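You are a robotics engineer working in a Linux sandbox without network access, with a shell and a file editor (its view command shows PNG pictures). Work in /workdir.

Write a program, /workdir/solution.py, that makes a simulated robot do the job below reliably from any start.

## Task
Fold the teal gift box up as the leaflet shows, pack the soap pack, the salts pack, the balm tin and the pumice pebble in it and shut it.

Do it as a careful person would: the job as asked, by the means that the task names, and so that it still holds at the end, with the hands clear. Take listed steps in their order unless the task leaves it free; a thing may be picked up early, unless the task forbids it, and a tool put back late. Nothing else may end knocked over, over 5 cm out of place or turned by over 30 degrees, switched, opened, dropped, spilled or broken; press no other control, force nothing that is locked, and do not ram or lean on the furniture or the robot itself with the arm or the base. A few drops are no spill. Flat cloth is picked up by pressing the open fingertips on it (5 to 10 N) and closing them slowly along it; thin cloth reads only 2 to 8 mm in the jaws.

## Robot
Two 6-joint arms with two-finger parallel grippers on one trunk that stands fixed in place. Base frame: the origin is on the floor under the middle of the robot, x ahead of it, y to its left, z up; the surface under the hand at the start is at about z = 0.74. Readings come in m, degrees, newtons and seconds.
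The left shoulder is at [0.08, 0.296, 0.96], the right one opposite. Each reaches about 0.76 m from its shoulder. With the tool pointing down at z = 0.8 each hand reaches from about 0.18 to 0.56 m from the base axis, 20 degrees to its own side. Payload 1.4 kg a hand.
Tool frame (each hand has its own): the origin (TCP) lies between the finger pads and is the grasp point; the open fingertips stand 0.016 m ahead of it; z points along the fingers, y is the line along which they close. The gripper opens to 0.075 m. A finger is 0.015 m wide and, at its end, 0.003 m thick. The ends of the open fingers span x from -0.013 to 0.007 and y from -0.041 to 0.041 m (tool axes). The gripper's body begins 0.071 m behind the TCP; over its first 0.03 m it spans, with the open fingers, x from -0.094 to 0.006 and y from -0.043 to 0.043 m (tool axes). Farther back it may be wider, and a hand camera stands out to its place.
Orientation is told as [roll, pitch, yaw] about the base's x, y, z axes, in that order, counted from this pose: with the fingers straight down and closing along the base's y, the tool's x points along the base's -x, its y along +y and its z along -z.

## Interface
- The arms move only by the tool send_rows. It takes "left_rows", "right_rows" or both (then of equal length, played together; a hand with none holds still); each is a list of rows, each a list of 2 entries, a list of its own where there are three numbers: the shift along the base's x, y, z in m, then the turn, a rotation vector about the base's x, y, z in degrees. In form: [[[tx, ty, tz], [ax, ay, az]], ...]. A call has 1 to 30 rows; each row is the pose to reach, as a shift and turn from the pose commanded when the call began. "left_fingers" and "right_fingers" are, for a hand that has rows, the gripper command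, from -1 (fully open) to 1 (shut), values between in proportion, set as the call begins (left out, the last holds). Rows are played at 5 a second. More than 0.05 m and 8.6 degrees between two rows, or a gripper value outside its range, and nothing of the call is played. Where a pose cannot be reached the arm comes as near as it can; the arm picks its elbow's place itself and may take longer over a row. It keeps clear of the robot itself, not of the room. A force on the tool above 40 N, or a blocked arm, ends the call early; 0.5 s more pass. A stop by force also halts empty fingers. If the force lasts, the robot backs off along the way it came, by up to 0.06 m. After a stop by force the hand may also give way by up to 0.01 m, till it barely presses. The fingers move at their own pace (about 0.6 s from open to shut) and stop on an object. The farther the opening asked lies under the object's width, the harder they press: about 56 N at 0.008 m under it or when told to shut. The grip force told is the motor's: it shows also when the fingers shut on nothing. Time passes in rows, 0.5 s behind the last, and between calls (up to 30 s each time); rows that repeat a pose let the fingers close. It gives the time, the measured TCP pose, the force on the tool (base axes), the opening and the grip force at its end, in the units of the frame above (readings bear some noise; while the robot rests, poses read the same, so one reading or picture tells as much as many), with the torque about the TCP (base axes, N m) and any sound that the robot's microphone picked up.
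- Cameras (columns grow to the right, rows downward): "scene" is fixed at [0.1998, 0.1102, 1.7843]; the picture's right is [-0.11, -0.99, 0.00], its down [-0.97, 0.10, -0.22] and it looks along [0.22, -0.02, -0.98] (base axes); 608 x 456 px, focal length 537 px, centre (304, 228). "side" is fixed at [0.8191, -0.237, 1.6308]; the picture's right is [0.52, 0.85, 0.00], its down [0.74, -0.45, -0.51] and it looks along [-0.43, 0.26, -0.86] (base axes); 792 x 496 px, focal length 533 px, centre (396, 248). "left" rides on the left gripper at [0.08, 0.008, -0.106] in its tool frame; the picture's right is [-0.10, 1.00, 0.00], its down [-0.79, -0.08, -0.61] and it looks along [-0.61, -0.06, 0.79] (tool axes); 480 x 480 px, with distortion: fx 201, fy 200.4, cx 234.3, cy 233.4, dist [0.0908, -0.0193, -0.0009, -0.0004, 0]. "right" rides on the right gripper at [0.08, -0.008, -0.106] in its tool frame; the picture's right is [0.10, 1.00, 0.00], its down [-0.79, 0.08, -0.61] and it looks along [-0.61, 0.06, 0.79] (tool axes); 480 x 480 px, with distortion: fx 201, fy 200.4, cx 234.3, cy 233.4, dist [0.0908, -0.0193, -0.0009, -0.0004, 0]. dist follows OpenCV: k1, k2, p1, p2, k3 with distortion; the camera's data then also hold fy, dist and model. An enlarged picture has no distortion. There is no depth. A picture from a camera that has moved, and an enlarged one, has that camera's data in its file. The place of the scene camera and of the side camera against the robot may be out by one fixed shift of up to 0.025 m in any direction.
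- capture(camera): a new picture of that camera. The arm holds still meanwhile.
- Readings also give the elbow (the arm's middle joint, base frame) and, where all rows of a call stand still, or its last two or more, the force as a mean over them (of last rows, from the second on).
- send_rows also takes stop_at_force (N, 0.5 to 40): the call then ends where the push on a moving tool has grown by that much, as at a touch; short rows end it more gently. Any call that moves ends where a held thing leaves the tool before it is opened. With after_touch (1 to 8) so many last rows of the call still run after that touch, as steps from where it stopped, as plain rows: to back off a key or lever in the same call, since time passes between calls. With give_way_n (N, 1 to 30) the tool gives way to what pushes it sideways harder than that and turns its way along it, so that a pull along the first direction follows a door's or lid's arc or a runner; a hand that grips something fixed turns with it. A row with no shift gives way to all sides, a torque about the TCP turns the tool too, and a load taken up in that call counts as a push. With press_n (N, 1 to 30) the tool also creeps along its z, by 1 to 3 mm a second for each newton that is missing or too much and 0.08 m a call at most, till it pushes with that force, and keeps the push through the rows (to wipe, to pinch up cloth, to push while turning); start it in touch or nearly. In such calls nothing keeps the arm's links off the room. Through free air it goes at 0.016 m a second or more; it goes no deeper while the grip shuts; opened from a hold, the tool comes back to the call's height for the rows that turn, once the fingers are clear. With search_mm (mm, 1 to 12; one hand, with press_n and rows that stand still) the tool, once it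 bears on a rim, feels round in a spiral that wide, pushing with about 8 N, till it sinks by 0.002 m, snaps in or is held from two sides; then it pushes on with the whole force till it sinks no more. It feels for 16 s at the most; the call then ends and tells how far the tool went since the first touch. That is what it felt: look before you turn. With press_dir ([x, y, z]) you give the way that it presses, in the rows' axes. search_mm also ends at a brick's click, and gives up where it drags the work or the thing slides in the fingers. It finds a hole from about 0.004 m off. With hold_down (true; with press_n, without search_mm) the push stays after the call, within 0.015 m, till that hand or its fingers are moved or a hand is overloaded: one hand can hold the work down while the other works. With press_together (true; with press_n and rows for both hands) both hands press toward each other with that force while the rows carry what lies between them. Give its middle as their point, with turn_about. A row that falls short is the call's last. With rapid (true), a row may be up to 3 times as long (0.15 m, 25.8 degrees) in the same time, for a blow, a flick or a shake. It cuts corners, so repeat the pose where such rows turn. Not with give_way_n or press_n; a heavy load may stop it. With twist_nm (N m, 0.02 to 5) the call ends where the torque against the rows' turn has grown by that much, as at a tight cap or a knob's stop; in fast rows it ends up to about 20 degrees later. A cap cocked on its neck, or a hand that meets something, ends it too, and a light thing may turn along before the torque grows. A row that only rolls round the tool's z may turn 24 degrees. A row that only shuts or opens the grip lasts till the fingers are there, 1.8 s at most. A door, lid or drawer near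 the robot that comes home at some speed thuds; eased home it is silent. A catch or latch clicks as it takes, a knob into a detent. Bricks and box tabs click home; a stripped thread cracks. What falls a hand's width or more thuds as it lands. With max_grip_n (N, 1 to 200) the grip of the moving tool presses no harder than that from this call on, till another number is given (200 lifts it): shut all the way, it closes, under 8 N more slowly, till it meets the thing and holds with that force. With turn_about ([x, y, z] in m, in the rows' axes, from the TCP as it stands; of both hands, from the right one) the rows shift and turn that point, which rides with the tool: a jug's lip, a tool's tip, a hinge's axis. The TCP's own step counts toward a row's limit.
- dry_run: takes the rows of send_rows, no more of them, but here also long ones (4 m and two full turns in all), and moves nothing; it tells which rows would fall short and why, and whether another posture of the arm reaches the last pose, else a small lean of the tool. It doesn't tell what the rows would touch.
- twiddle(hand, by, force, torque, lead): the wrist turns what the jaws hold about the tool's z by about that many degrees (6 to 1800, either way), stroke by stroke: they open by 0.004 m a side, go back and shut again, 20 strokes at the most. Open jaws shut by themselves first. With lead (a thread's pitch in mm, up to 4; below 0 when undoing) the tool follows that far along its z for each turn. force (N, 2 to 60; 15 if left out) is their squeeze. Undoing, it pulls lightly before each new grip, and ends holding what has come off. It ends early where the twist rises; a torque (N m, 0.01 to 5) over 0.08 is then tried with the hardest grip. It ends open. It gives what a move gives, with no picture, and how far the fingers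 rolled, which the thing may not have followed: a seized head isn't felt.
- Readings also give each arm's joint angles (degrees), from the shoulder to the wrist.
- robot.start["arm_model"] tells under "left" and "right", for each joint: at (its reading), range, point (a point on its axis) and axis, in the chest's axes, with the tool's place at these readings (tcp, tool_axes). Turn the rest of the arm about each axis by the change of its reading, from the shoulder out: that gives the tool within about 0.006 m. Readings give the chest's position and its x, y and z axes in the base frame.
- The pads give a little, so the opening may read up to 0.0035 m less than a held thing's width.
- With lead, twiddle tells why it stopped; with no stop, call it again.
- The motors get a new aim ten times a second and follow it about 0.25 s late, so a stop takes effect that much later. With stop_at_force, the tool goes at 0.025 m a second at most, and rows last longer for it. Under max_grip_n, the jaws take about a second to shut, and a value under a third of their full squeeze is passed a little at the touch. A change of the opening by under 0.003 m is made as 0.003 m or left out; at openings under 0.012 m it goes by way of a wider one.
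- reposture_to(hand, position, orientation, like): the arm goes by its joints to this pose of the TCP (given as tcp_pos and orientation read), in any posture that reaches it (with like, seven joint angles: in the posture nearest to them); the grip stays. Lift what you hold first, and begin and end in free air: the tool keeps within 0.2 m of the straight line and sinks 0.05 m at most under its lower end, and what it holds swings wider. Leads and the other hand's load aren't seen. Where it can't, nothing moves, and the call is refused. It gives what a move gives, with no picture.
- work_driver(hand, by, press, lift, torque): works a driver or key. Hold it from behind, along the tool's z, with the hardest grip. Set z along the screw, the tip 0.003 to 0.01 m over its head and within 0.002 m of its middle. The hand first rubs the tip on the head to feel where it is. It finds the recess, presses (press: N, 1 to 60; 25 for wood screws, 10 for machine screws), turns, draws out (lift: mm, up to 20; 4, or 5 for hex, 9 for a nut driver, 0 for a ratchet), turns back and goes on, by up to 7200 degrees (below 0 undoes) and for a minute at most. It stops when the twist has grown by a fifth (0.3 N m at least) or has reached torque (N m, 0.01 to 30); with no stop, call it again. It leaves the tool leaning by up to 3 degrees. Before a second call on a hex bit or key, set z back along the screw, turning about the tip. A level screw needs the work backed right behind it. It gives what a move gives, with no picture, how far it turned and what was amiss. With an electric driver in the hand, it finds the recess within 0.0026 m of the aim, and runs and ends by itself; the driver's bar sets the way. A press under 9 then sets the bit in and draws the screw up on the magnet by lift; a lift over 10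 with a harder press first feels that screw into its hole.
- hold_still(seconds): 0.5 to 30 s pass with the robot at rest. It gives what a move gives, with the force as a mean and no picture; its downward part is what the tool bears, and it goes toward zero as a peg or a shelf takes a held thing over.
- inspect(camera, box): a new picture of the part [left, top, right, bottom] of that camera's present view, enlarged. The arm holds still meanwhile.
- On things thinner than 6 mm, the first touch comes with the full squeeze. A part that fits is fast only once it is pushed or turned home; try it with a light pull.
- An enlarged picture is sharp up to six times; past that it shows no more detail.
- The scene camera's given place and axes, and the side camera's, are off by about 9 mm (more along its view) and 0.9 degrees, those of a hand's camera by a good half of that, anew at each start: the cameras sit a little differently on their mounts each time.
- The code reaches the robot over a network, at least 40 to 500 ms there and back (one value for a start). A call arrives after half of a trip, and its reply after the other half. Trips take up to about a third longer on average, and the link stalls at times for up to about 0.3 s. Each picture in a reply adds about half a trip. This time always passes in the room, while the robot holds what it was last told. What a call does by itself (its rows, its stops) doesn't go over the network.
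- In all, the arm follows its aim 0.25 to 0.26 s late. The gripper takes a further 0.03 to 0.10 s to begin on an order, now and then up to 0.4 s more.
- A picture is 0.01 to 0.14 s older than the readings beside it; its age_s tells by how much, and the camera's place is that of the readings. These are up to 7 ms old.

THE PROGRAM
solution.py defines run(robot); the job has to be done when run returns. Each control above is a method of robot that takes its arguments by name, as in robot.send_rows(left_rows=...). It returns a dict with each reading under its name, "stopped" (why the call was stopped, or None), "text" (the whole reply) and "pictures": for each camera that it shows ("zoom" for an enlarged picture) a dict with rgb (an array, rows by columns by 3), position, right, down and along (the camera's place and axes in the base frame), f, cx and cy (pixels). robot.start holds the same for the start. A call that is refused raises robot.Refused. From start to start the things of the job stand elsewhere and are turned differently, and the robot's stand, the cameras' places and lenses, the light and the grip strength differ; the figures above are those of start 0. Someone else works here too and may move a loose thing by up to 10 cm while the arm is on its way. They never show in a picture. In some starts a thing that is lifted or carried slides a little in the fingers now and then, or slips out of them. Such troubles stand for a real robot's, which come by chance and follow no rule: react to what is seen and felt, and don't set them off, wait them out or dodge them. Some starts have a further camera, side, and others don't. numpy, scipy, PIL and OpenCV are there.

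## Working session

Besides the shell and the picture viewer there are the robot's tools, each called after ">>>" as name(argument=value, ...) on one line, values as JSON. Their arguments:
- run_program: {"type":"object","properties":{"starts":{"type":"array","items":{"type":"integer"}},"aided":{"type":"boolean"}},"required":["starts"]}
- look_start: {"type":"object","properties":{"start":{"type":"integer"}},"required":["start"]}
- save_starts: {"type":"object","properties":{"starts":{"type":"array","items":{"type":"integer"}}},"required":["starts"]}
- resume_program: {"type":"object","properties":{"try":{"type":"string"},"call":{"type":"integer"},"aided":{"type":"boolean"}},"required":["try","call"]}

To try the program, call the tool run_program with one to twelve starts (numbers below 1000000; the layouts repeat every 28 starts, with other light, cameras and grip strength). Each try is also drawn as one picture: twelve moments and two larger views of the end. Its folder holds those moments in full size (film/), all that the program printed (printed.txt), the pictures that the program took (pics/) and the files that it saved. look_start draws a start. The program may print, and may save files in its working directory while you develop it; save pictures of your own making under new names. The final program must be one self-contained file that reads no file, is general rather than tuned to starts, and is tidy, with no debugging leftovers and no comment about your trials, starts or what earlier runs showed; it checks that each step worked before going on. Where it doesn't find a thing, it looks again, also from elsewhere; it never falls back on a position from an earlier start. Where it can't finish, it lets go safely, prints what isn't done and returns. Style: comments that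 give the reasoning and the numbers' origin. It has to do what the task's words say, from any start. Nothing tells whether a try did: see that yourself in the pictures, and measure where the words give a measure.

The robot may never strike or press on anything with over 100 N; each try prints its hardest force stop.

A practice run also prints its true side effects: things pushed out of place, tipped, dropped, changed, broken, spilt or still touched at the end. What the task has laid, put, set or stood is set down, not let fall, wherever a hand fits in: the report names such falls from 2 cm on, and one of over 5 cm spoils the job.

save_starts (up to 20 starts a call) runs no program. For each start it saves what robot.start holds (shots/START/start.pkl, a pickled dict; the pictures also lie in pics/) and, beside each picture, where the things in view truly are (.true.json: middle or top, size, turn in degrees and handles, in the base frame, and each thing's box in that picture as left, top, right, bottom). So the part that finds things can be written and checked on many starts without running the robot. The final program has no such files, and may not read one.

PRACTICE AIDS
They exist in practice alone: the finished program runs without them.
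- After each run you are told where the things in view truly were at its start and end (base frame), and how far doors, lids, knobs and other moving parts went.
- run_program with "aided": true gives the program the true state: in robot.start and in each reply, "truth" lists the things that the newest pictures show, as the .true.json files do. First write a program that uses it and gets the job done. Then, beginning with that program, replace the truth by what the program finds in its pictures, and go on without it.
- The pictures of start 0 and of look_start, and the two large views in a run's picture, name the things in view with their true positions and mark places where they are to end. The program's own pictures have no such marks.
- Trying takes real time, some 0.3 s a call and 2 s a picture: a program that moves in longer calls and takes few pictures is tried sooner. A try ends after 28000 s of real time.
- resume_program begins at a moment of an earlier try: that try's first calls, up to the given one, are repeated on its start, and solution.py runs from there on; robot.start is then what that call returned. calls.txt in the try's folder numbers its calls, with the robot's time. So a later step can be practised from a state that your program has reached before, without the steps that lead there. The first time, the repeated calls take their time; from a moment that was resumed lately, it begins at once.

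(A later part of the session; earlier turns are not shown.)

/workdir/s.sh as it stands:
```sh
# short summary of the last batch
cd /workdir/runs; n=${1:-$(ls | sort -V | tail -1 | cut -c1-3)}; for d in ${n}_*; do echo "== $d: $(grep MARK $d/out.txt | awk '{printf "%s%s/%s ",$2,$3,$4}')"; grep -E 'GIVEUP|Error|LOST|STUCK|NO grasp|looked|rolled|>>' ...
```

>>> run_program(starts=[30,32,34,36,38,40,43,48], aided=true)

```text
start 30: the program ran to its end; ended at 1244 s after 586 calls; force stops 3, the hardest at 46 N; side effects: none; picture: runs/089_start30/film.png
truly, at the start (base frame, m): teal gift box middle [0.38, -0.041, 0.741], turned 165.0 degrees; soap pack middle [0.302, 0.296, 0.751], turned 143.0 degrees; teal gift box inside top [0.379, -0.043, 0.743], turned 165.0 degrees; salts pack middle [0.507, -0.453, 0.751], turned -64.0 degrees; balm tin middle [0.376, -0.446, 0.75], turned -87.0 degrees; pumice pebble middle [0.489, 0.251, 0.751], turned 12.0 degrees; teal gift box right front ear middle [0.289, 0.104, 0.741], turned to -0.0 degrees (shut 90.0, open 0.0); teal gift box front wall middle [0.41, 0.071, 0.741], turned to -0.0 degrees (shut 90.0, open 0.0); teal gift box wall top middle [0.417, 0.097, 0.741], turned to -0.0 degrees (shut 90.0, open 0.0); teal gift box inner wall middle [0.423, 0.123, 0.741], turned to 0.0 degrees (shut 90.0, open 0.0); teal gift box right side middle [0.258, -0.009, 0.741], turned to 0.0 degrees (shut 90.0, open 0.0); teal gift box left front ear middle [0.531, 0.04, 0.741], turned to -0.0 degrees (shut 90.0, open 0.0); teal gift box right back ear middle [0.229, -0.121, 0.741], turned to 0.0 degrees (shut 90.0, open 0.0); teal gift box lid flap middle [0.295, -0.363, 0.741], turned to 0.0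 degrees (shut 90.0, open 0.0); teal gift box left side middle [0.501, -0.073, 0.741], turned to 0.0 degrees (shut 90.0, open 0.0); teal gift box back wall middle [0.35, -0.153, 0.741], turned to -0.0 degrees (shut 90.0, open 0.0)
truly, at the end (base frame, m): teal gift box middle [0.423, 0.047, 0.741], turned 177.0 degrees; soap pack middle [0.463, 0.08, 0.754], turned 176.0 degrees; teal gift box inside top [0.423, 0.045, 0.743], turned 177.0 degrees; salts pack middle [0.461, 0.0, 0.754], turned -3.0 degrees; balm tin middle [0.374, 0.011, 0.753], turned 15.0 degrees; pumice pebble middle [0.38, 0.084, 0.754], turned -4.0 degrees; teal gift box right front ear middle [0.355, 0.139, 0.766], turned to 89.6 degrees (shut 90.0, open 0.0); teal gift box wall top middle [0.428, 0.135, 0.79], turned to 80.4 degrees (shut 90.0, open 0.0); teal gift box front wall middle [0.428, 0.139, 0.766], turned to 89.5 degrees (shut 90.0, open 0.0); teal gift box inner wall middle [0.427, 0.132, 0.767], turned to 98.6 degrees (shut 90.0, open 0.0); teal gift box lid flap middle [0.427, 0.127, 0.763], turned to 85.5 degrees (shut 90.0, open 0.0)
truly, parts that move: teal gift box right front ear turns from 90 (shut) to 0 (open) degrees: -0 at the start, -23.6 to 135.9 on the way, 89.6 at the end; teal gift box front wall turns from 90 (shut) to 0 (open) degrees: -0 at the start, -2.1 to 90.6 on the way, 89.5 at the end; teal gift box wall top turns from 90 (shut) to 0 (open) degrees: -0 at the start, -0.1 to 84.2 on the way, 80.4 at the end; teal gift box inner wall turns from 90 (shut) to 0 (open) degrees: 0 at the start, 0 to 129.2 on the way, 98.6 at the end; teal gift box right side turns from 90 (shut) to 0 (open) degrees: 0 at the start, 0 to 146 on the way, 89.6 at the end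; teal gift box left front ear turns from 90 (shut) to 0 (open) degrees: -0 at the start, -2.4 to 145.1 on the way, 89.6 at the end; teal gift box right back ear turns from 90 (shut) to 0 (open) degrees: 0 at the start, -24 to 156.5 on the way, 90.5 at the end; teal gift box lid flap turns from 90 (shut) to 0 (open) degrees: 0 at the start, 0 to 119.1 on the way, 85.5 at the end

start 32: the program ran to its end; ended at 1259 s after 569 calls; force stops 0; side effects: none; picture: runs/089_start32/film.png
truly, at the start (base frame, m): teal gift box middle [0.441, 0.136, 0.741], turned 171.0 degrees; soap pack middle [0.399, 0.375, 0.751], turned 168.0 degrees; teal gift box inside top [0.441, 0.134, 0.743], turned 171.0 degrees; salts pack middle [0.523, -0.318, 0.751], turned 48.0 degrees; balm tin middle [0.433, -0.374, 0.75], turned 175.0 degrees; pumice pebble middle [0.569, 0.406, 0.751], turned 39.0 degrees; teal gift box right side middle [0.317, 0.155, 0.741], turned to 0.0 degrees (shut 90.0, open 0.0); teal gift box right front ear middle [0.335, 0.271, 0.741], turned to -0.0 degrees (shut 90.0, open 0.0); teal gift box front wall middle [0.459, 0.25, 0.741], turned to -0.0 degrees (shut 90.0, open 0.0); teal gift box wall top middle [0.463, 0.277, 0.741], turned to -0.0 degrees (shut 90.0, open 0.0); teal gift box inner wall middle [0.467, 0.304, 0.741], turned to 0.0 degrees (shut 90.0, open 0.0); teal gift box right back ear middle [0.299, 0.041, 0.741], turned to 0.0 degrees (shut 90.0, open 0.0); teal gift box back wall middle [0.423, 0.022, 0.741], turned to -0.0 degrees (shut 90.0, open 0.0); teal gift box left side middle [0.565, 0.117, 0.741], turned to 0.0 degrees (shut 90.0, open 0.0); teal gift box left front ear middle [0.583, 0.233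, 0.741], turned to -0.0 degrees (shut 90.0, open 0.0); teal gift box left back ear middle [0.547, 0.003, 0.741], turned to 0.0 degrees (shut 90.0, open 0.0)
truly, at the end (base frame, m): teal gift box middle [0.414, 0.077, 0.741], turned 176.0 degrees; soap pack middle [0.457, 0.111, 0.754], turned 176.0 degrees; teal gift box inside top [0.413, 0.075, 0.743], turned 176.0 degrees; salts pack middle [0.457, 0.031, 0.754], turned -4.0 degrees; balm tin middle [0.373, 0.035, 0.753], turned 149.0 degrees; pumice pebble middle [0.369, 0.114, 0.754], turned -3.0 degrees; teal gift box right front ear middle [0.347, 0.17, 0.766], turned to 89.6 degrees (shut 90.0, open 0.0); teal gift box wall top middle [0.419, 0.165, 0.79], turned to 81.0 degrees (shut 90.0, open 0.0); teal gift box front wall middle [0.419, 0.169, 0.766], turned to 89.5 degrees (shut 90.0, open 0.0); teal gift box inner wall middle [0.419, 0.162, 0.767], turned to 98.0 degrees (shut 90.0, open 0.0); teal gift box lid flap middle [0.419, 0.157, 0.763], turned to 86.0 degrees (shut 90.0, open 0.0); teal gift box left front ear middle [0.491, 0.161, 0.766], turned to 89.6 degrees (shut 90.0, open 0.0); teal gift box right side middle [0.312, 0.083, 0.766], turned to 89.6 degrees (shut 90.0, open 0.0); teal gift box right lid wing middle [0.317, 0.079, 0.767], turned to 90.8 degrees (shut 90.0, open 0.0)
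truly, parts that move: teal gift box right side turns from 90 (shut) to 0 (open) degrees: 0 at the start, 0 to 138 on the way, 89.6 at the end; teal gift box right front ear turns from 90 (shut) to 0 (open) degrees: -0 at the start, -5.2 to 144 on the way, 89.6 at the end; teal gift box front wall turns from 90 (shut) to 0 (open) degrees: -0 at the start, -2.1 to 90.6 on the way, 89.5 at the end; teal gift box wall top turns from 90 (shut) to 0 (open) degrees: -0 at the start, -3.9 to 85.2 on the way, 81 at the end; teal gift box inner wall turns from 90 (shut) to 0 (open) degrees: 0 at the start, 0 to 138.1 on the way, 98 at the end; teal gift box right back ear turns from 90 (shut) to 0 (open) degrees: 0 at the start, -5.4 to 154.9 on the way, 91.5 at the end; teal gift box back wall turns from 90 (shut) to 0 (open) degrees: -0 at the start, -1.9 to 90.6 on the way, 88.3 at the end; teal gift box left side turns from 90 (shut) to 0 (open) degrees: 0 at the start, 0 to 147.4 on the way, 89.6 at the end

start 34: the program ran to its end; ended at 10 s after 5 calls; force stops 0; side effects: none; picture: runs/089_start34/film.png
truly, at the start (base frame, m): teal gift box middle [0.439, 0.111, 0.741], turned 172.0 degrees; soap pack middle [0.394, 0.403, 0.751], turned 167.0 degrees; teal gift box inside top [0.438, 0.11, 0.743], turned 172.0 degrees; salts pack middle [0.576, -0.344, 0.751], turned 74.0 degrees; balm tin middle [0.412, -0.306, 0.75], turned 6.0 degrees; pumice pebble middle [0.517, 0.365, 0.751], turned -162.0 degrees; teal gift box right lid wing middle [0.291, -0.099, 0.741], turned to 0.0 degrees (shut 90.0, open 0.0); teal gift box right back ear middle [0.298, 0.015, 0.741], turned to 0.0 degrees (shut 90.0, open 0.0); teal gift box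 right side middle [0.314, 0.129, 0.741], turned to 0.0 degrees (shut 90.0, open 0.0); teal gift box right front ear middle [0.331, 0.246, 0.741], turned to -0.0 degrees (shut 90.0, open 0.0); teal gift box lid middle [0.406, -0.113, 0.741], turned to 0.0 degrees (shut 90.0, open 0.0); teal gift box back wall middle [0.422, -0.003, 0.741], turned to -0.0 degrees (shut 90.0, open 0.0); teal gift box lid flap middle [0.391, -0.218, 0.741], turned to 0.0 degrees (shut 90.0, open 0.0); teal gift box front wall middle [0.455, 0.226, 0.741], turned to -0.0 degrees (shut 90.0, open 0.0); teal gift box wall top middle [0.459, 0.253, 0.741], turned to -0.0 degrees (shut 90.0, open 0.0); teal gift box inner wall middle [0.463, 0.28, 0.741], turned to 0.0 degrees (shut 90.0, open 0.0)
truly, at the end (base frame, m): teal gift box middle [0.439, 0.111, 0.741], turned 172.0 degrees; soap pack middle [0.394, 0.403, 0.751], turned 167.0 degrees; teal gift box inside top [0.438, 0.11, 0.743], turned 172.0 degrees; salts pack middle [0.576, -0.344, 0.751], turned 74.0 degrees; balm tin middle [0.412, -0.306, 0.75], turned 6.0 degrees; pumice pebble middle [0.517, 0.365, 0.751], turned -162.0 degrees; teal gift box right front ear middle [0.331, 0.246, 0.741], turned to -0.0 degrees (shut 90.0, open 0.0); teal gift box inner wall middle [0.463, 0.28, 0.741], turned to 0.0 degrees (shut 90.0, open 0.0); teal gift box lid flap middle [0.391, -0.218, 0.741], turned to 0.0 degrees (shut 90.0, open 0.0); teal gift box wall top middle [0.459, 0.253, 0.741], turned to -0.0 degrees (shut 90.0, open 0.0); teal gift box front wall middle [0.455, 0.226, 0.741], turned to -0.0 degrees (shut 90.0, open 0.0); teal gift box right side middle [0.314, 0.129, 0.741], turned to 0.0 degrees (shut 90.0, open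 0.0); teal gift box right lid wing middle [0.291, -0.099, 0.741], turned to 0.0 degrees (shut 90.0, open 0.0)
truly, parts that move: teal gift box right lid wing turns from 90 (shut) to 0 (open) degrees: 0 at the start, 0 to 0 on the way, 0 at the end; teal gift box right back ear turns from 90 (shut) to 0 (open) degrees: 0 at the start, 0 to 0 on the way, 0 at the end; teal gift box right side turns from 90 (shut) to 0 (open) degrees: 0 at the start, 0 to 0 on the way, 0 at the end; teal gift box right front ear turns from 90 (shut) to 0 (open) degrees: -0 at the start, -0 to -0 on the way, -0 at the end; teal gift box lid turns from 90 (shut) to 0 (open) degrees: 0 at the start, 0 to 0 on the way, 0 at the end; teal gift box back wall turns from 90 (shut) to 0 (open) degrees: -0 at the start, -0 to -0 on the way, -0 at the end; teal gift box lid flap turns from 90 (shut) to 0 (open) degrees: 0 at the start, 0 to 0 on the way, 0 at the end; teal gift box front wall turns from 90 (shut) to 0 (open) degrees: -0 at the start, -0 to -0 on the way, -0 at the end

start 36: the program ran to its end; ended at 1172 s after 542 calls; force stops 0; side effects: none; picture: runs/089_start36/film.png
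truly, at the start (base frame, m): teal gift box middle [0.47, 0.05, 0.741], turned -167.0 degrees; soap pack middle [0.438, 0.323, 0.751], turned 122.0 degrees; teal gift box inside top [0.47, 0.048, 0.743], turned -167.0 degrees; salts pack middle [0.579, -0.39, 0.751], turned -58.0 degrees; balm tin middle [0.397, -0.351, 0.75], turned -39.0 degrees; pumice pebble middle [0.636, 0.305, 0.751], turned -163.0 degrees; teal gift box right front ear middle [0.321, 0.135, 0.741], turned to -0.0 degrees (shut 90.0, open 0.0); teal gift box right side middle [0.348, 0.02, 0.741], turned to 0.0 degrees (shut 90.0, open 0.0); teal gift box front wall middle [0.443, 0.162, 0.741], turned to -0.0 degrees (shut 90.0, open 0.0); teal gift box wall top middle [0.437, 0.189, 0.741], turned to -0.0 degrees (shut 90.0, open 0.0); teal gift box inner wall middle [0.43, 0.215, 0.741], turned to 0.0 degrees (shut 90.0, open 0.0); teal gift box right back ear middle [0.375, -0.092, 0.741], turned to 0.0 degrees (shut 90.0, open 0.0); teal gift box right lid wing middle [0.411, -0.2, 0.741], turned to 0.0 degrees (shut 90.0, open 0.0); teal gift box back wall middle [0.497, -0.063, 0.741], turned to -0.0 degrees (shut 90.0, open 0.0); teal gift box left front ear middle [0.565, 0.193, 0.741], turned to -0.0 degrees (shut 90.0, open 0.0); teal gift box lid middle [0.523, -0.17, 0.741], turned to 0.0 degrees (shut 90.0, open 0.0)
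truly, at the end (base frame, m): teal gift box middle [0.412, 0.047, 0.741], turned 173.0 degrees; soap pack middle [0.458, 0.071, 0.754], turned 173.0 degrees; teal gift box inside top [0.412, 0.045, 0.743], turned 173.0 degrees; salts pack middle [0.451, -0.006, 0.754], turned -8.0 degrees; balm tin middle [0.362, 0.011, 0.753], turned 36.0 degrees; pumice pebble middle [0.378, 0.079, 0.754], turned 173.0 degrees; teal gift box right front ear middle [0.35, 0.143, 0.766], turned to 89.6 degrees (shut 90.0, open 0.0); teal gift box wall top middle [0.422, 0.135, 0.79], turned to 84.0 degrees (shut 90.0, open 0.0); teal gift box front wall middle [0.423, 0.138, 0.766], turned to 89.4 degrees (shut 90.0, open 0.0); teal gift box inner wall middle [0.422, 0.131, 0.767], turned to 95.1 degrees (shut 90.0, open 0.0); teal gift box lid flap middle [0.421, 0.127, 0.763], turned to 86.2 degrees (shut 90.0, open 0.0)
truly, parts that move: teal gift box right front ear turns from 90 (shut) to 0 (open) degrees: -0 at the start, -19.9 to 144.1 on the way, 89.6 at the end; teal gift box right side turns from 90 (shut) to 0 (open) degrees: 0 at the start, 0 to 144.7 on the way, 89.6 at the end; teal gift box front wall turns from 90 (shut) to 0 (open) degrees: -0 at the start, -1.2 to 90.6 on the way, 89.4 at the end; teal gift box wall top turns from 90 (shut) to 0 (open) degrees: -0 at the start, -0 to 87.8 on the way, 84 at the end; teal gift box inner wall turns from 90 (shut) to 0 (open) degrees: 0 at the start, 0 to 128.1 on the way, 95.1 at the end; teal gift box right back ear turns from 90 (shut) to 0 (open) degrees: 0 at the start, -20.3 to 155.4 on the way, 91.4 at the end; teal gift box right lid wing turns from 90 (shut) to 0 (open) degrees: 0 at the start, 0 to 159.4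 on the way, 95 at the end; teal gift box back wall turns from 90 (shut) to 0 (open) degrees: -0 at the start, -1.6 to 90.6 on the way, 90.6 at the end

start 38: the program ran to its end; ended at 1232 s after 562 calls; force stops 3, the hardest at 51 N; side effects: none; picture: runs/089_start38/film.png
truly, at the start (base frame, m): teal gift box middle [0.479, 0.009, 0.741], turned 155.0 degrees; soap pack middle [0.379, 0.274, 0.751], turned -131.0 degrees; teal gift box inside top [0.478, 0.007, 0.743], turned 155.0 degrees; salts pack middle [0.561, -0.437, 0.751], turned 104.0 degrees; balm tin middle [0.41, -0.401, 0.75], turned 103.0 degrees; pumice pebble middle [0.492, 0.294, 0.751], turned 40.0 degrees; teal gift box lid middle [0.384, -0.196, 0.741], turned to 0.0 degrees (shut 90.0, open 0.0); teal gift box lid flap middle [0.339, -0.293, 0.741], turned to 0.0 degrees (shut 90.0, open 0.0); teal gift box right lid wing middle [0.277, -0.151, 0.741], turned to 0.0 degrees (shut 90.0, open 0.0); teal gift box back wall middle [0.43, -0.096, 0.741], turned to -0.0 degrees (shut 90.0, open 0.0); teal gift box left lid wing middle [0.487, -0.248, 0.741], turned to 0.0 degrees (shut 90.0, open 0.0); teal gift box right back ear middle [0.317, -0.043, 0.741], turned to 0.0 degrees (shut 90.0, open 0.0); teal gift box left back ear middle [0.544, -0.149, 0.741], turned to 0.0 degrees (shut 90.0, open 0.0); teal gift box right side middle [0.365, 0.062, 0.741], turned to 0.0 degrees (shut 90.0, open 0.0); teal gift box left side middle [0.593, -0.044, 0.741], turned to 0.0 degrees (shut 90.0, open 0.0); teal gift box right front ear middle [0.415, 0.168, 0.741], turned to -0.0 degrees (shut 90.0, open 0.0)
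truly, at the end (base frame, m): teal gift box middle [0.424, 0.1, 0.741], turned 175.0 degrees; soap pack middle [0.47, 0.13, 0.754], turned 174.0 degrees; teal gift box inside top [0.423, 0.098, 0.743], turned 175.0 degrees; salts pack middle [0.466, 0.05, 0.754], turned 174.0 degrees; balm tin middle [0.376, 0.064, 0.753], turned -170.0 degrees; pumice pebble middle [0.388, 0.135, 0.754], turned -4.0 degrees; teal gift box right front ear middle [0.36, 0.194, 0.766], turned to 89.6 degrees (shut 90.0, open 0.0); teal gift box wall top middle [0.432, 0.188, 0.79], turned to 81.3 degrees (shut 90.0, open 0.0); teal gift box front wall middle [0.432, 0.191, 0.766], turned to 89.5 degrees (shut 90.0, open 0.0); teal gift box inner wall middle [0.432, 0.184, 0.767], turned to 97.8 degrees (shut 90.0, open 0.0); teal gift box lid flap middle [0.431, 0.179, 0.763], turned to 85.2 degrees (shut 90.0, open 0.0); teal gift box right side middle [0.322, 0.109, 0.766], turned to 89.6 degrees (shut 90.0, open 0.0); teal gift box left front ear middle [0.504, 0.181, 0.766], turned to 89.6 degrees (shut 90.0, open 0.0); teal gift box right lid wing middle [0.328, 0.104, 0.767], turned to 93.3 degrees (shut 90.0, open 0.0); teal gift box lid middle [0.423, 0.093, 0.786], turned to 94.5 degrees (shut 90.0, open 0.0)
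truly, parts that move: teal gift box lid turns from 90 (shut) to 0 (open) degrees: 0 at the start, -2.6 to 94.7 on the way, 94.5 at the end; teal gift box lid flap turns from 90 (shut) to 0 (open) degrees: 0 at the start, 0 to 118.9 on the way, 85.2 at the end; teal gift box right lid wing turns from 90 (shut) to 0 (open) degrees: 0 at the start, 0 to 156.6 on the way, 93.3 at the end; teal gift box back wall turns from 90 (shut) to 0 (open) degrees: -0 at the start, -1.8 to 90.6 on the way, 87.6 at the end; teal gift box left lid wing turns from 90 (shut) to 0 (open) degrees: 0 at the start, 0 to 158.1 on the way, 92.6 at the end; teal gift box right back ear turns from 90 (shut) to 0 (open) degrees: 0 at the start, -21.4 to 155.2 on the way, 89.8 at the end; teal gift box left back ear turns from 90 (shut) to 0 (open) degrees: 0 at the start, -27.8 to 156.9 on the way, 89.9 at the end; teal gift box right side turns from 90 (shut) to 0 (open) degrees: 0 at the start, 0 to 145.1 on the way, 89.6 at the end

start 40: the program ran to its end; ended at 1291 s after 586 calls; force stops 0; side effects: none; picture: runs/089_start40/film.png
truly, at the start (base frame, m): teal gift box middle [0.49, 0.014, 0.741], turned 174.0 degrees; soap pack middle [0.456, 0.271, 0.751], turned -142.0 degrees; teal gift box inside top [0.49, 0.012, 0.743], turned 174.0 degrees; salts pack middle [0.589, -0.406, 0.751], turned 132.0 degrees; balm tin middle [0.412, -0.44, 0.75], turned 19.0 degrees; pumice pebble middle [0.632, 0.251, 0.751], turned 165.0 degrees; teal gift box right lid wing middle [0.35, -0.201, 0.741], turned to 0.0 degrees (shut 90.0, open 0.0); teal gift box right side middle [0.365, 0.028, 0.741], turned to 0.0 degrees (shut 90.0, open 0.0); teal gift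 box right front ear middle [0.379, 0.145, 0.741], turned to -0.0 degrees (shut 90.0, open 0.0); teal gift box right back ear middle [0.353, -0.087, 0.741], turned to 0.0 degrees (shut 90.0, open 0.0); teal gift box lid middle [0.465, -0.211, 0.741], turned to 0.0 degrees (shut 90.0, open 0.0); teal gift box back wall middle [0.477, -0.101, 0.741], turned to -0.0 degrees (shut 90.0, open 0.0); teal gift box lid flap middle [0.453, -0.316, 0.741], turned to 0.0 degrees (shut 90.0, open 0.0); teal gift box front wall middle [0.503, 0.129, 0.741], turned to -0.0 degrees (shut 90.0, open 0.0); teal gift box wall top middle [0.506, 0.156, 0.741], turned to -0.0 degrees (shut 90.0, open 0.0); teal gift box inner wall middle [0.509, 0.183, 0.741], turned to 0.0 degrees (shut 90.0, open 0.0)
truly, at the end (base frame, m): teal gift box middle [0.466, 0.072, 0.741], turned 179.0 degrees; soap pack middle [0.516, 0.105, 0.754], turned 175.0 degrees; teal gift box inside top [0.466, 0.07, 0.743], turned 179.0 degrees; salts pack middle [0.511, 0.027, 0.754], turned 179.0 degrees; balm tin middle [0.421, 0.029, 0.753], turned 29.0 degrees; pumice pebble middle [0.423, 0.108, 0.754], turned 180.0 degrees; teal gift box right front ear middle [0.395, 0.161, 0.766], turned to 89.6 degrees (shut 90.0, open 0.0); teal gift box wall top middle [0.468, 0.16, 0.79], turned to 86.3 degrees (shut 90.0, open 0.0); teal gift box front wall middle [0.468, 0.164, 0.766], turned to 89.4 degrees (shut 90.0, open 0.0); teal gift box inner wall middle [0.467, 0.156, 0.766], turned to 92.9 degrees (shut 90.0, open 0.0); teal gift box lid flap middle [0.467, 0.152, 0.763], turned to 85.5 degrees (shut 90.0, open 0.0)
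truly, parts that move: teal gift box right lid wing turns from 90 (shut) to 0 (open) degrees: 0 at the start, 0 to 160.4 on the way, 91.5 at the end; teal gift box right side turns from 90 (shut) to 0 (open) degrees: 0 at the start, 0 to 144.3 on the way, 89.6 at the end; teal gift box right front ear turns from 90 (shut) to 0 (open) degrees: -0 at the start, -18.8 to 141.3 on the way, 89.6 at the end; teal gift box right back ear turns from 90 (shut) to 0 (open) degrees: 0 at the start, -19.2 to 153.7 on the way, 90.3 at the end; teal gift box lid turns from 90 (shut) to 0 (open) degrees: 0 at the start, -2.4 to 94.6 on the way, 94.2 at the end; teal gift box back wall turns from 90 (shut) to 0 (open) degrees: -0 at the start, -1.6 to 90.6 on the way, 87.9 at the end; teal gift box lid flap turns from 90 (shut) to 0 (open) degrees: 0 at the start, 0 to 120.1 on the way, 85.5 at the end; teal gift box front wall turns from 90 (shut) to 0 (open) degrees: -0 at the start, -2 to 90.6 on the way, 89.4 at the end

start 43: the program ran to its end; ended at 1590 s after 755 calls; force stops 1, the hardest at 40 N; side effects: none; picture: runs/089_start43/film.png
truly, at the start (base frame, m): teal gift box middle [0.51, 0.094, 0.741], turned -163.0 degrees; soap pack middle [0.426, 0.345, 0.751], turned 59.0 degrees; teal gift box inside top [0.511, 0.092, 0.743], turned -163.0 degrees; salts pack middle [0.568, -0.415, 0.751], turned 105.0 degrees; balm tin middle [0.445, -0.423, 0.75], turned -173.0 degrees; pumice pebble middle [0.581, 0.342, 0.751], turned -160.0 degrees; teal gift box inner wall middle [0.46, 0.256, 0.741], turned to 0.0 degrees (shut 90.0, open 0.0); teal gift box right front ear middle [0.356, 0.169, 0.741], turned to -0.0 degrees (shut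 90.0, open 0.0); teal gift box wall top middle [0.468, 0.23, 0.741], turned to -0.0 degrees (shut 90.0, open 0.0); teal gift box front wall middle [0.476, 0.204, 0.741], turned to -0.0 degrees (shut 90.0, open 0.0); teal gift box right lid wing middle [0.468, -0.16, 0.741], turned to 0.0 degrees (shut 90.0, open 0.0)
truly, at the end (base frame, m): teal gift box middle [0.396, 0.05, 0.741], turned 175.0 degrees; soap pack middle [0.439, 0.077, 0.754], turned -5.0 degrees; teal gift box inside top [0.396, 0.048, 0.743], turned 175.0 degrees; salts pack middle [0.439, 0.001, 0.754], turned 175.0 degrees; balm tin middle [0.357, 0.007, 0.753], turned 122.0 degrees; pumice pebble middle [0.358, 0.086, 0.754], turned 175.0 degrees; teal gift box right front ear middle [0.332, 0.144, 0.766], turned to 89.6 degrees (shut 90.0, open 0.0); teal gift box wall top middle [0.404, 0.138, 0.79], turned to 85.6 degrees (shut 90.0, open 0.0); teal gift box front wall middle [0.405, 0.141, 0.766], turned to 89.4 degrees (shut 90.0, open 0.0); teal gift box inner wall middle [0.404, 0.134, 0.766], turned to 93.5 degrees (shut 90.0, open 0.0); teal gift box lid flap middle [0.404, 0.13, 0.763], turned to 86.0 degrees (shut 90.0, open 0.0)
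truly, parts that move: teal gift box inner wall turns from 90 (shut) to 0 (open) degrees: 0 at the start, 0 to 138.3 on the way, 93.5 at the end; teal gift box right front ear turns from 90 (shut) to 0 (open) degrees: -0 at the start, -22.5 to 142.3 on the way, 89.6 at the end; teal gift box wall top turns from 90 (shut) to 0 (open) degrees: -0 at the start, -1 to 89.9 on the way, 85.6 at the end; teal gift box front wall turns from 90 (shut) to 0 (open) degrees: -0 at the start, -0.6 to 90.6 on the way, 89.4 at the end; teal gift box right lid wing turns from 90 (shut) to 0 (open) degrees: 0 at the start, 0 to 151.5 on the way, 88.3 at the end; teal gift box right side turns from 90 (shut) to 0 (open) degrees: 0 at the start, 0 to 145.7 on the way, 89.6 at the end; teal gift box right back ear turns from 90 (shut) to 0 (open) degrees: 0 at the start, -23 to 156.8 on the way, 91.9 at the end; teal gift box left front ear turns from 90 (shut) to 0 (open) degrees: -0 at the start, -30.1 to 146.1 on the way, 89.6 at the end

start 48: the program ran to its end; ended at 1256 s after 614 calls; force stops 0; side effects: none; picture: runs/089_start48/film.png
truly, at the start (base frame, m): teal gift box middle [0.484, -0.009, 0.741], turned 153.0 degrees; soap pack middle [0.439, 0.29, 0.751], turned -97.0 degrees; teal gift box inside top [0.483, -0.011, 0.743], turned 153.0 degrees; salts pack middle [0.609, -0.41, 0.751], turned -79.0 degrees; balm tin middle [0.477, -0.455, 0.75], turned 1.0 degrees; pumice pebble middle [0.569, 0.244, 0.751], turned 152.0 degrees; teal gift box right side middle [0.372, 0.048, 0.741], turned to 0.0 degrees (shut 90.0, open 0.0); teal gift box right back ear middle [0.32, -0.055, 0.741], turned to 0.0 degrees (shut 90.0, open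 0.0); teal gift box right front ear middle [0.426, 0.152, 0.741], turned to -0.0 degrees (shut 90.0, open 0.0); teal gift box front wall middle [0.537, 0.094, 0.741], turned to -0.0 degrees (shut 90.0, open 0.0); teal gift box back wall middle [0.431, -0.112, 0.741], turned to -0.0 degrees (shut 90.0, open 0.0); teal gift box wall top middle [0.549, 0.118, 0.741], turned to -0.0 degrees (shut 90.0, open 0.0); teal gift box lid flap middle [0.333, -0.305, 0.741], turned to 0.0 degrees (shut 90.0, open 0.0); teal gift box right lid wing middle [0.276, -0.161, 0.741], turned to 0.0 degrees (shut 90.0, open 0.0); teal gift box inner wall middle [0.561, 0.142, 0.741], turned to 0.0 degrees (shut 90.0, open 0.0); teal gift box lid middle [0.381, -0.211, 0.741], turned to -0.0 degrees (shut 90.0, open 0.0)
truly, at the end (base frame, m): teal gift box middle [0.398, 0.06, 0.741], turned 174.0 degrees; soap pack middle [0.443, 0.092, 0.754], turned 174.0 degrees; teal gift box inside top [0.398, 0.058, 0.743], turned 174.0 degrees; salts pack middle [0.446, 0.005, 0.754], turned -5.0 degrees; balm tin middle [0.353, 0.024, 0.753], turned 92.0 degrees; pumice pebble middle [0.365, 0.098, 0.754], turned 174.0 degrees; teal gift box right front ear middle [0.335, 0.155, 0.766], turned to 89.6 degrees (shut 90.0, open 0.0); teal gift box wall top middle [0.407, 0.148, 0.79], turned to 84.9 degrees (shut 90.0, open 0.0); teal gift box front wall middle [0.407, 0.151, 0.766], turned to 89.4 degrees (shut 90.0, open 0.0); teal gift box inner wall middle [0.407, 0.144, 0.767], turned to 94.3 degrees (shut 90.0, open 0.0); teal gift box lid flap middle [0.406, 0.14, 0.763], turned to 85.5 degrees (shut 90.0, open 0.0); teal gift box left front ear middle [0.479, 0.14, 0.766], turned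 to 89.6 degrees (shut 90.0, open 0.0)
truly, parts that move: teal gift box right side turns from 90 (shut) to 0 (open) degrees: 0 at the start, 0 to 144.3 on the way, 89.6 at the end; teal gift box right back ear turns from 90 (shut) to 0 (open) degrees: 0 at the start, -19.3 to 155.1 on the way, 90.4 at the end; teal gift box right front ear turns from 90 (shut) to 0 (open) degrees: -0 at the start, -18.9 to 141.3 on the way, 89.6 at the end; teal gift box front wall turns from 90 (shut) to 0 (open) degrees: -0 at the start, -1.3 to 90.6 on the way, 89.4 at the end; teal gift box back wall turns from 90 (shut) to 0 (open) degrees: -0 at the start, -1.9 to 90.6 on the way, 87.9 at the end; teal gift box wall top turns from 90 (shut) to 0 (open) degrees: -0 at the start, -0 to 89.1 on the way, 84.9 at the end; teal gift box lid flap turns from 90 (shut) to 0 (open) degrees: 0 at the start, 0 to 119.2 on the way, 85.5 at the end; teal gift box right lid wing turns from 90 (shut) to 0 (open) degrees: 0 at the start, 0 to 156.4 on the way, 93.1 at the end
```

```bash
cd /workdir; ./s.sh 089 8
```

```text
== 089_start30: a16/T30 b91/T153 c144/T264 d184/T388 e269/T578 f304/T657 g354/T755 h373/T790 i422/T895 j470/T990 k483/T1012 l553/T1140 m586/T1225 
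 >> 52 right hand out of reach, : row 5 (row 5: the robot's body; short by 0.005 m and 0.0 degrees)
 >> 117 row 3 (left): 40 N 
118 NO grasp w5 g51 t3 I(12 32) fs52/32
 >> 138 row 21 (left): blocked
222 LOST 0.44 
 >> 343 heard: click, click
354 rolled B[ 7 -2 -1] fw89/87 wt83/88 iw96/88 lf51/51
586 looked 0.70 lf86/57
== 089_start32: a16/T29 b58/T127 c131/T279 d171/T403 e235/T555 f268/T636 g318/T735 h337/T769 i416/T931 j454/T1006 k467/T1028 l536/T1154 m569/T1239 
 >> 307 heard: click, click
318 rolled B[ 2 -2 -1] fw89/87 wt84/86 iw95/87 lf49/50
569 looked 0.63 lf86/56
== 089_start34: 
GIVEUP the flat blank is not in view
== 089_start36: a16/T29 b74/T152 c124/T254 d164/T373 e203/T484 f236/T558 g287/T654 h306/T686 i355/T784 j414/T916 k427/T937 l509/T1071 m542/T1153 
 >> 104 row 16 (left): blocked
 >> 276 heard: click, click
287 rolled B[ 1 -4 -1] fw89/87 wt86/89 iw93/89 lf50/52
368 LOST 0.43 
542 looked 0.50 lf86/54
== 089_start38: a16/T28 b49/T105 c120/T246 d160/T366 e198/T476 f261/T596 g311/T689 h330/T722 i377/T819 j423/T908 k436/T929 l506/T1051 m562/T1212 
 >> 95 row 13 (left): 40 N 
 >> 102 row 16 (left): 51 N 
 >> 300 heard: click, click
311 rolled B[ 2 -4 -1] fw89/95 wt84/90 iw95/90 lf50/51 nfe90/86
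 >> 356 row 3 (right): 40 N 
539 looked 0.56 lf86/69
560 LOST 0.33 
562 looked 0.61 l94/89 lf85/95 nW93/82
== 089_start40: a16/T30 b72/T150 c105/T227 d160/T366 e199/T481 f248/T584 g299/T684 h318/T718 i367/T826 j420/T951 k433/T973 l553/T1187 m586/T1272 
 >> 287 heard: click, click
299 rolled B[-6 0 0] fw89/86 wt89/87 iw91/87 lf50/51
586 looked 0.69 lf86/56
== 089_start43: a15/T25 b96/T190 c129/T270 d169/T392 e224/T536 f257/T614 g308/T715 h327/T749 i542/T1173 j624/T1314 k640/T1341 l721/T1484 
49 NO grasp w5 g8 t-1 I(-6 23) 
 >> 297 heard: click, click
308 rolled B[-8 -1 0] fw89/87 wt88/88 iw91/88 lf48/50
580 NO grasp w5 g13 t-3 I(-16 24) 
 >> 630 row 3 (right): 40 N 
649 LOST 0.44 nfe90/90
754 LOST 0.35 
== 089_start48: a15/T25 b48/T100 c113/T232 d153/T351 e206/T481 f254/T582 g319/T693 h338/T725 i401/T850 j452/T942 k465/T964 l579/T1154 
 >> 308 heard: click, click
319 rolled B[-7 3 0] fw89/87 wt88/88 iw92/88 lf50/51
612 LOST 0.33 
GIVEUP the box is not seen in the shape it should have
```

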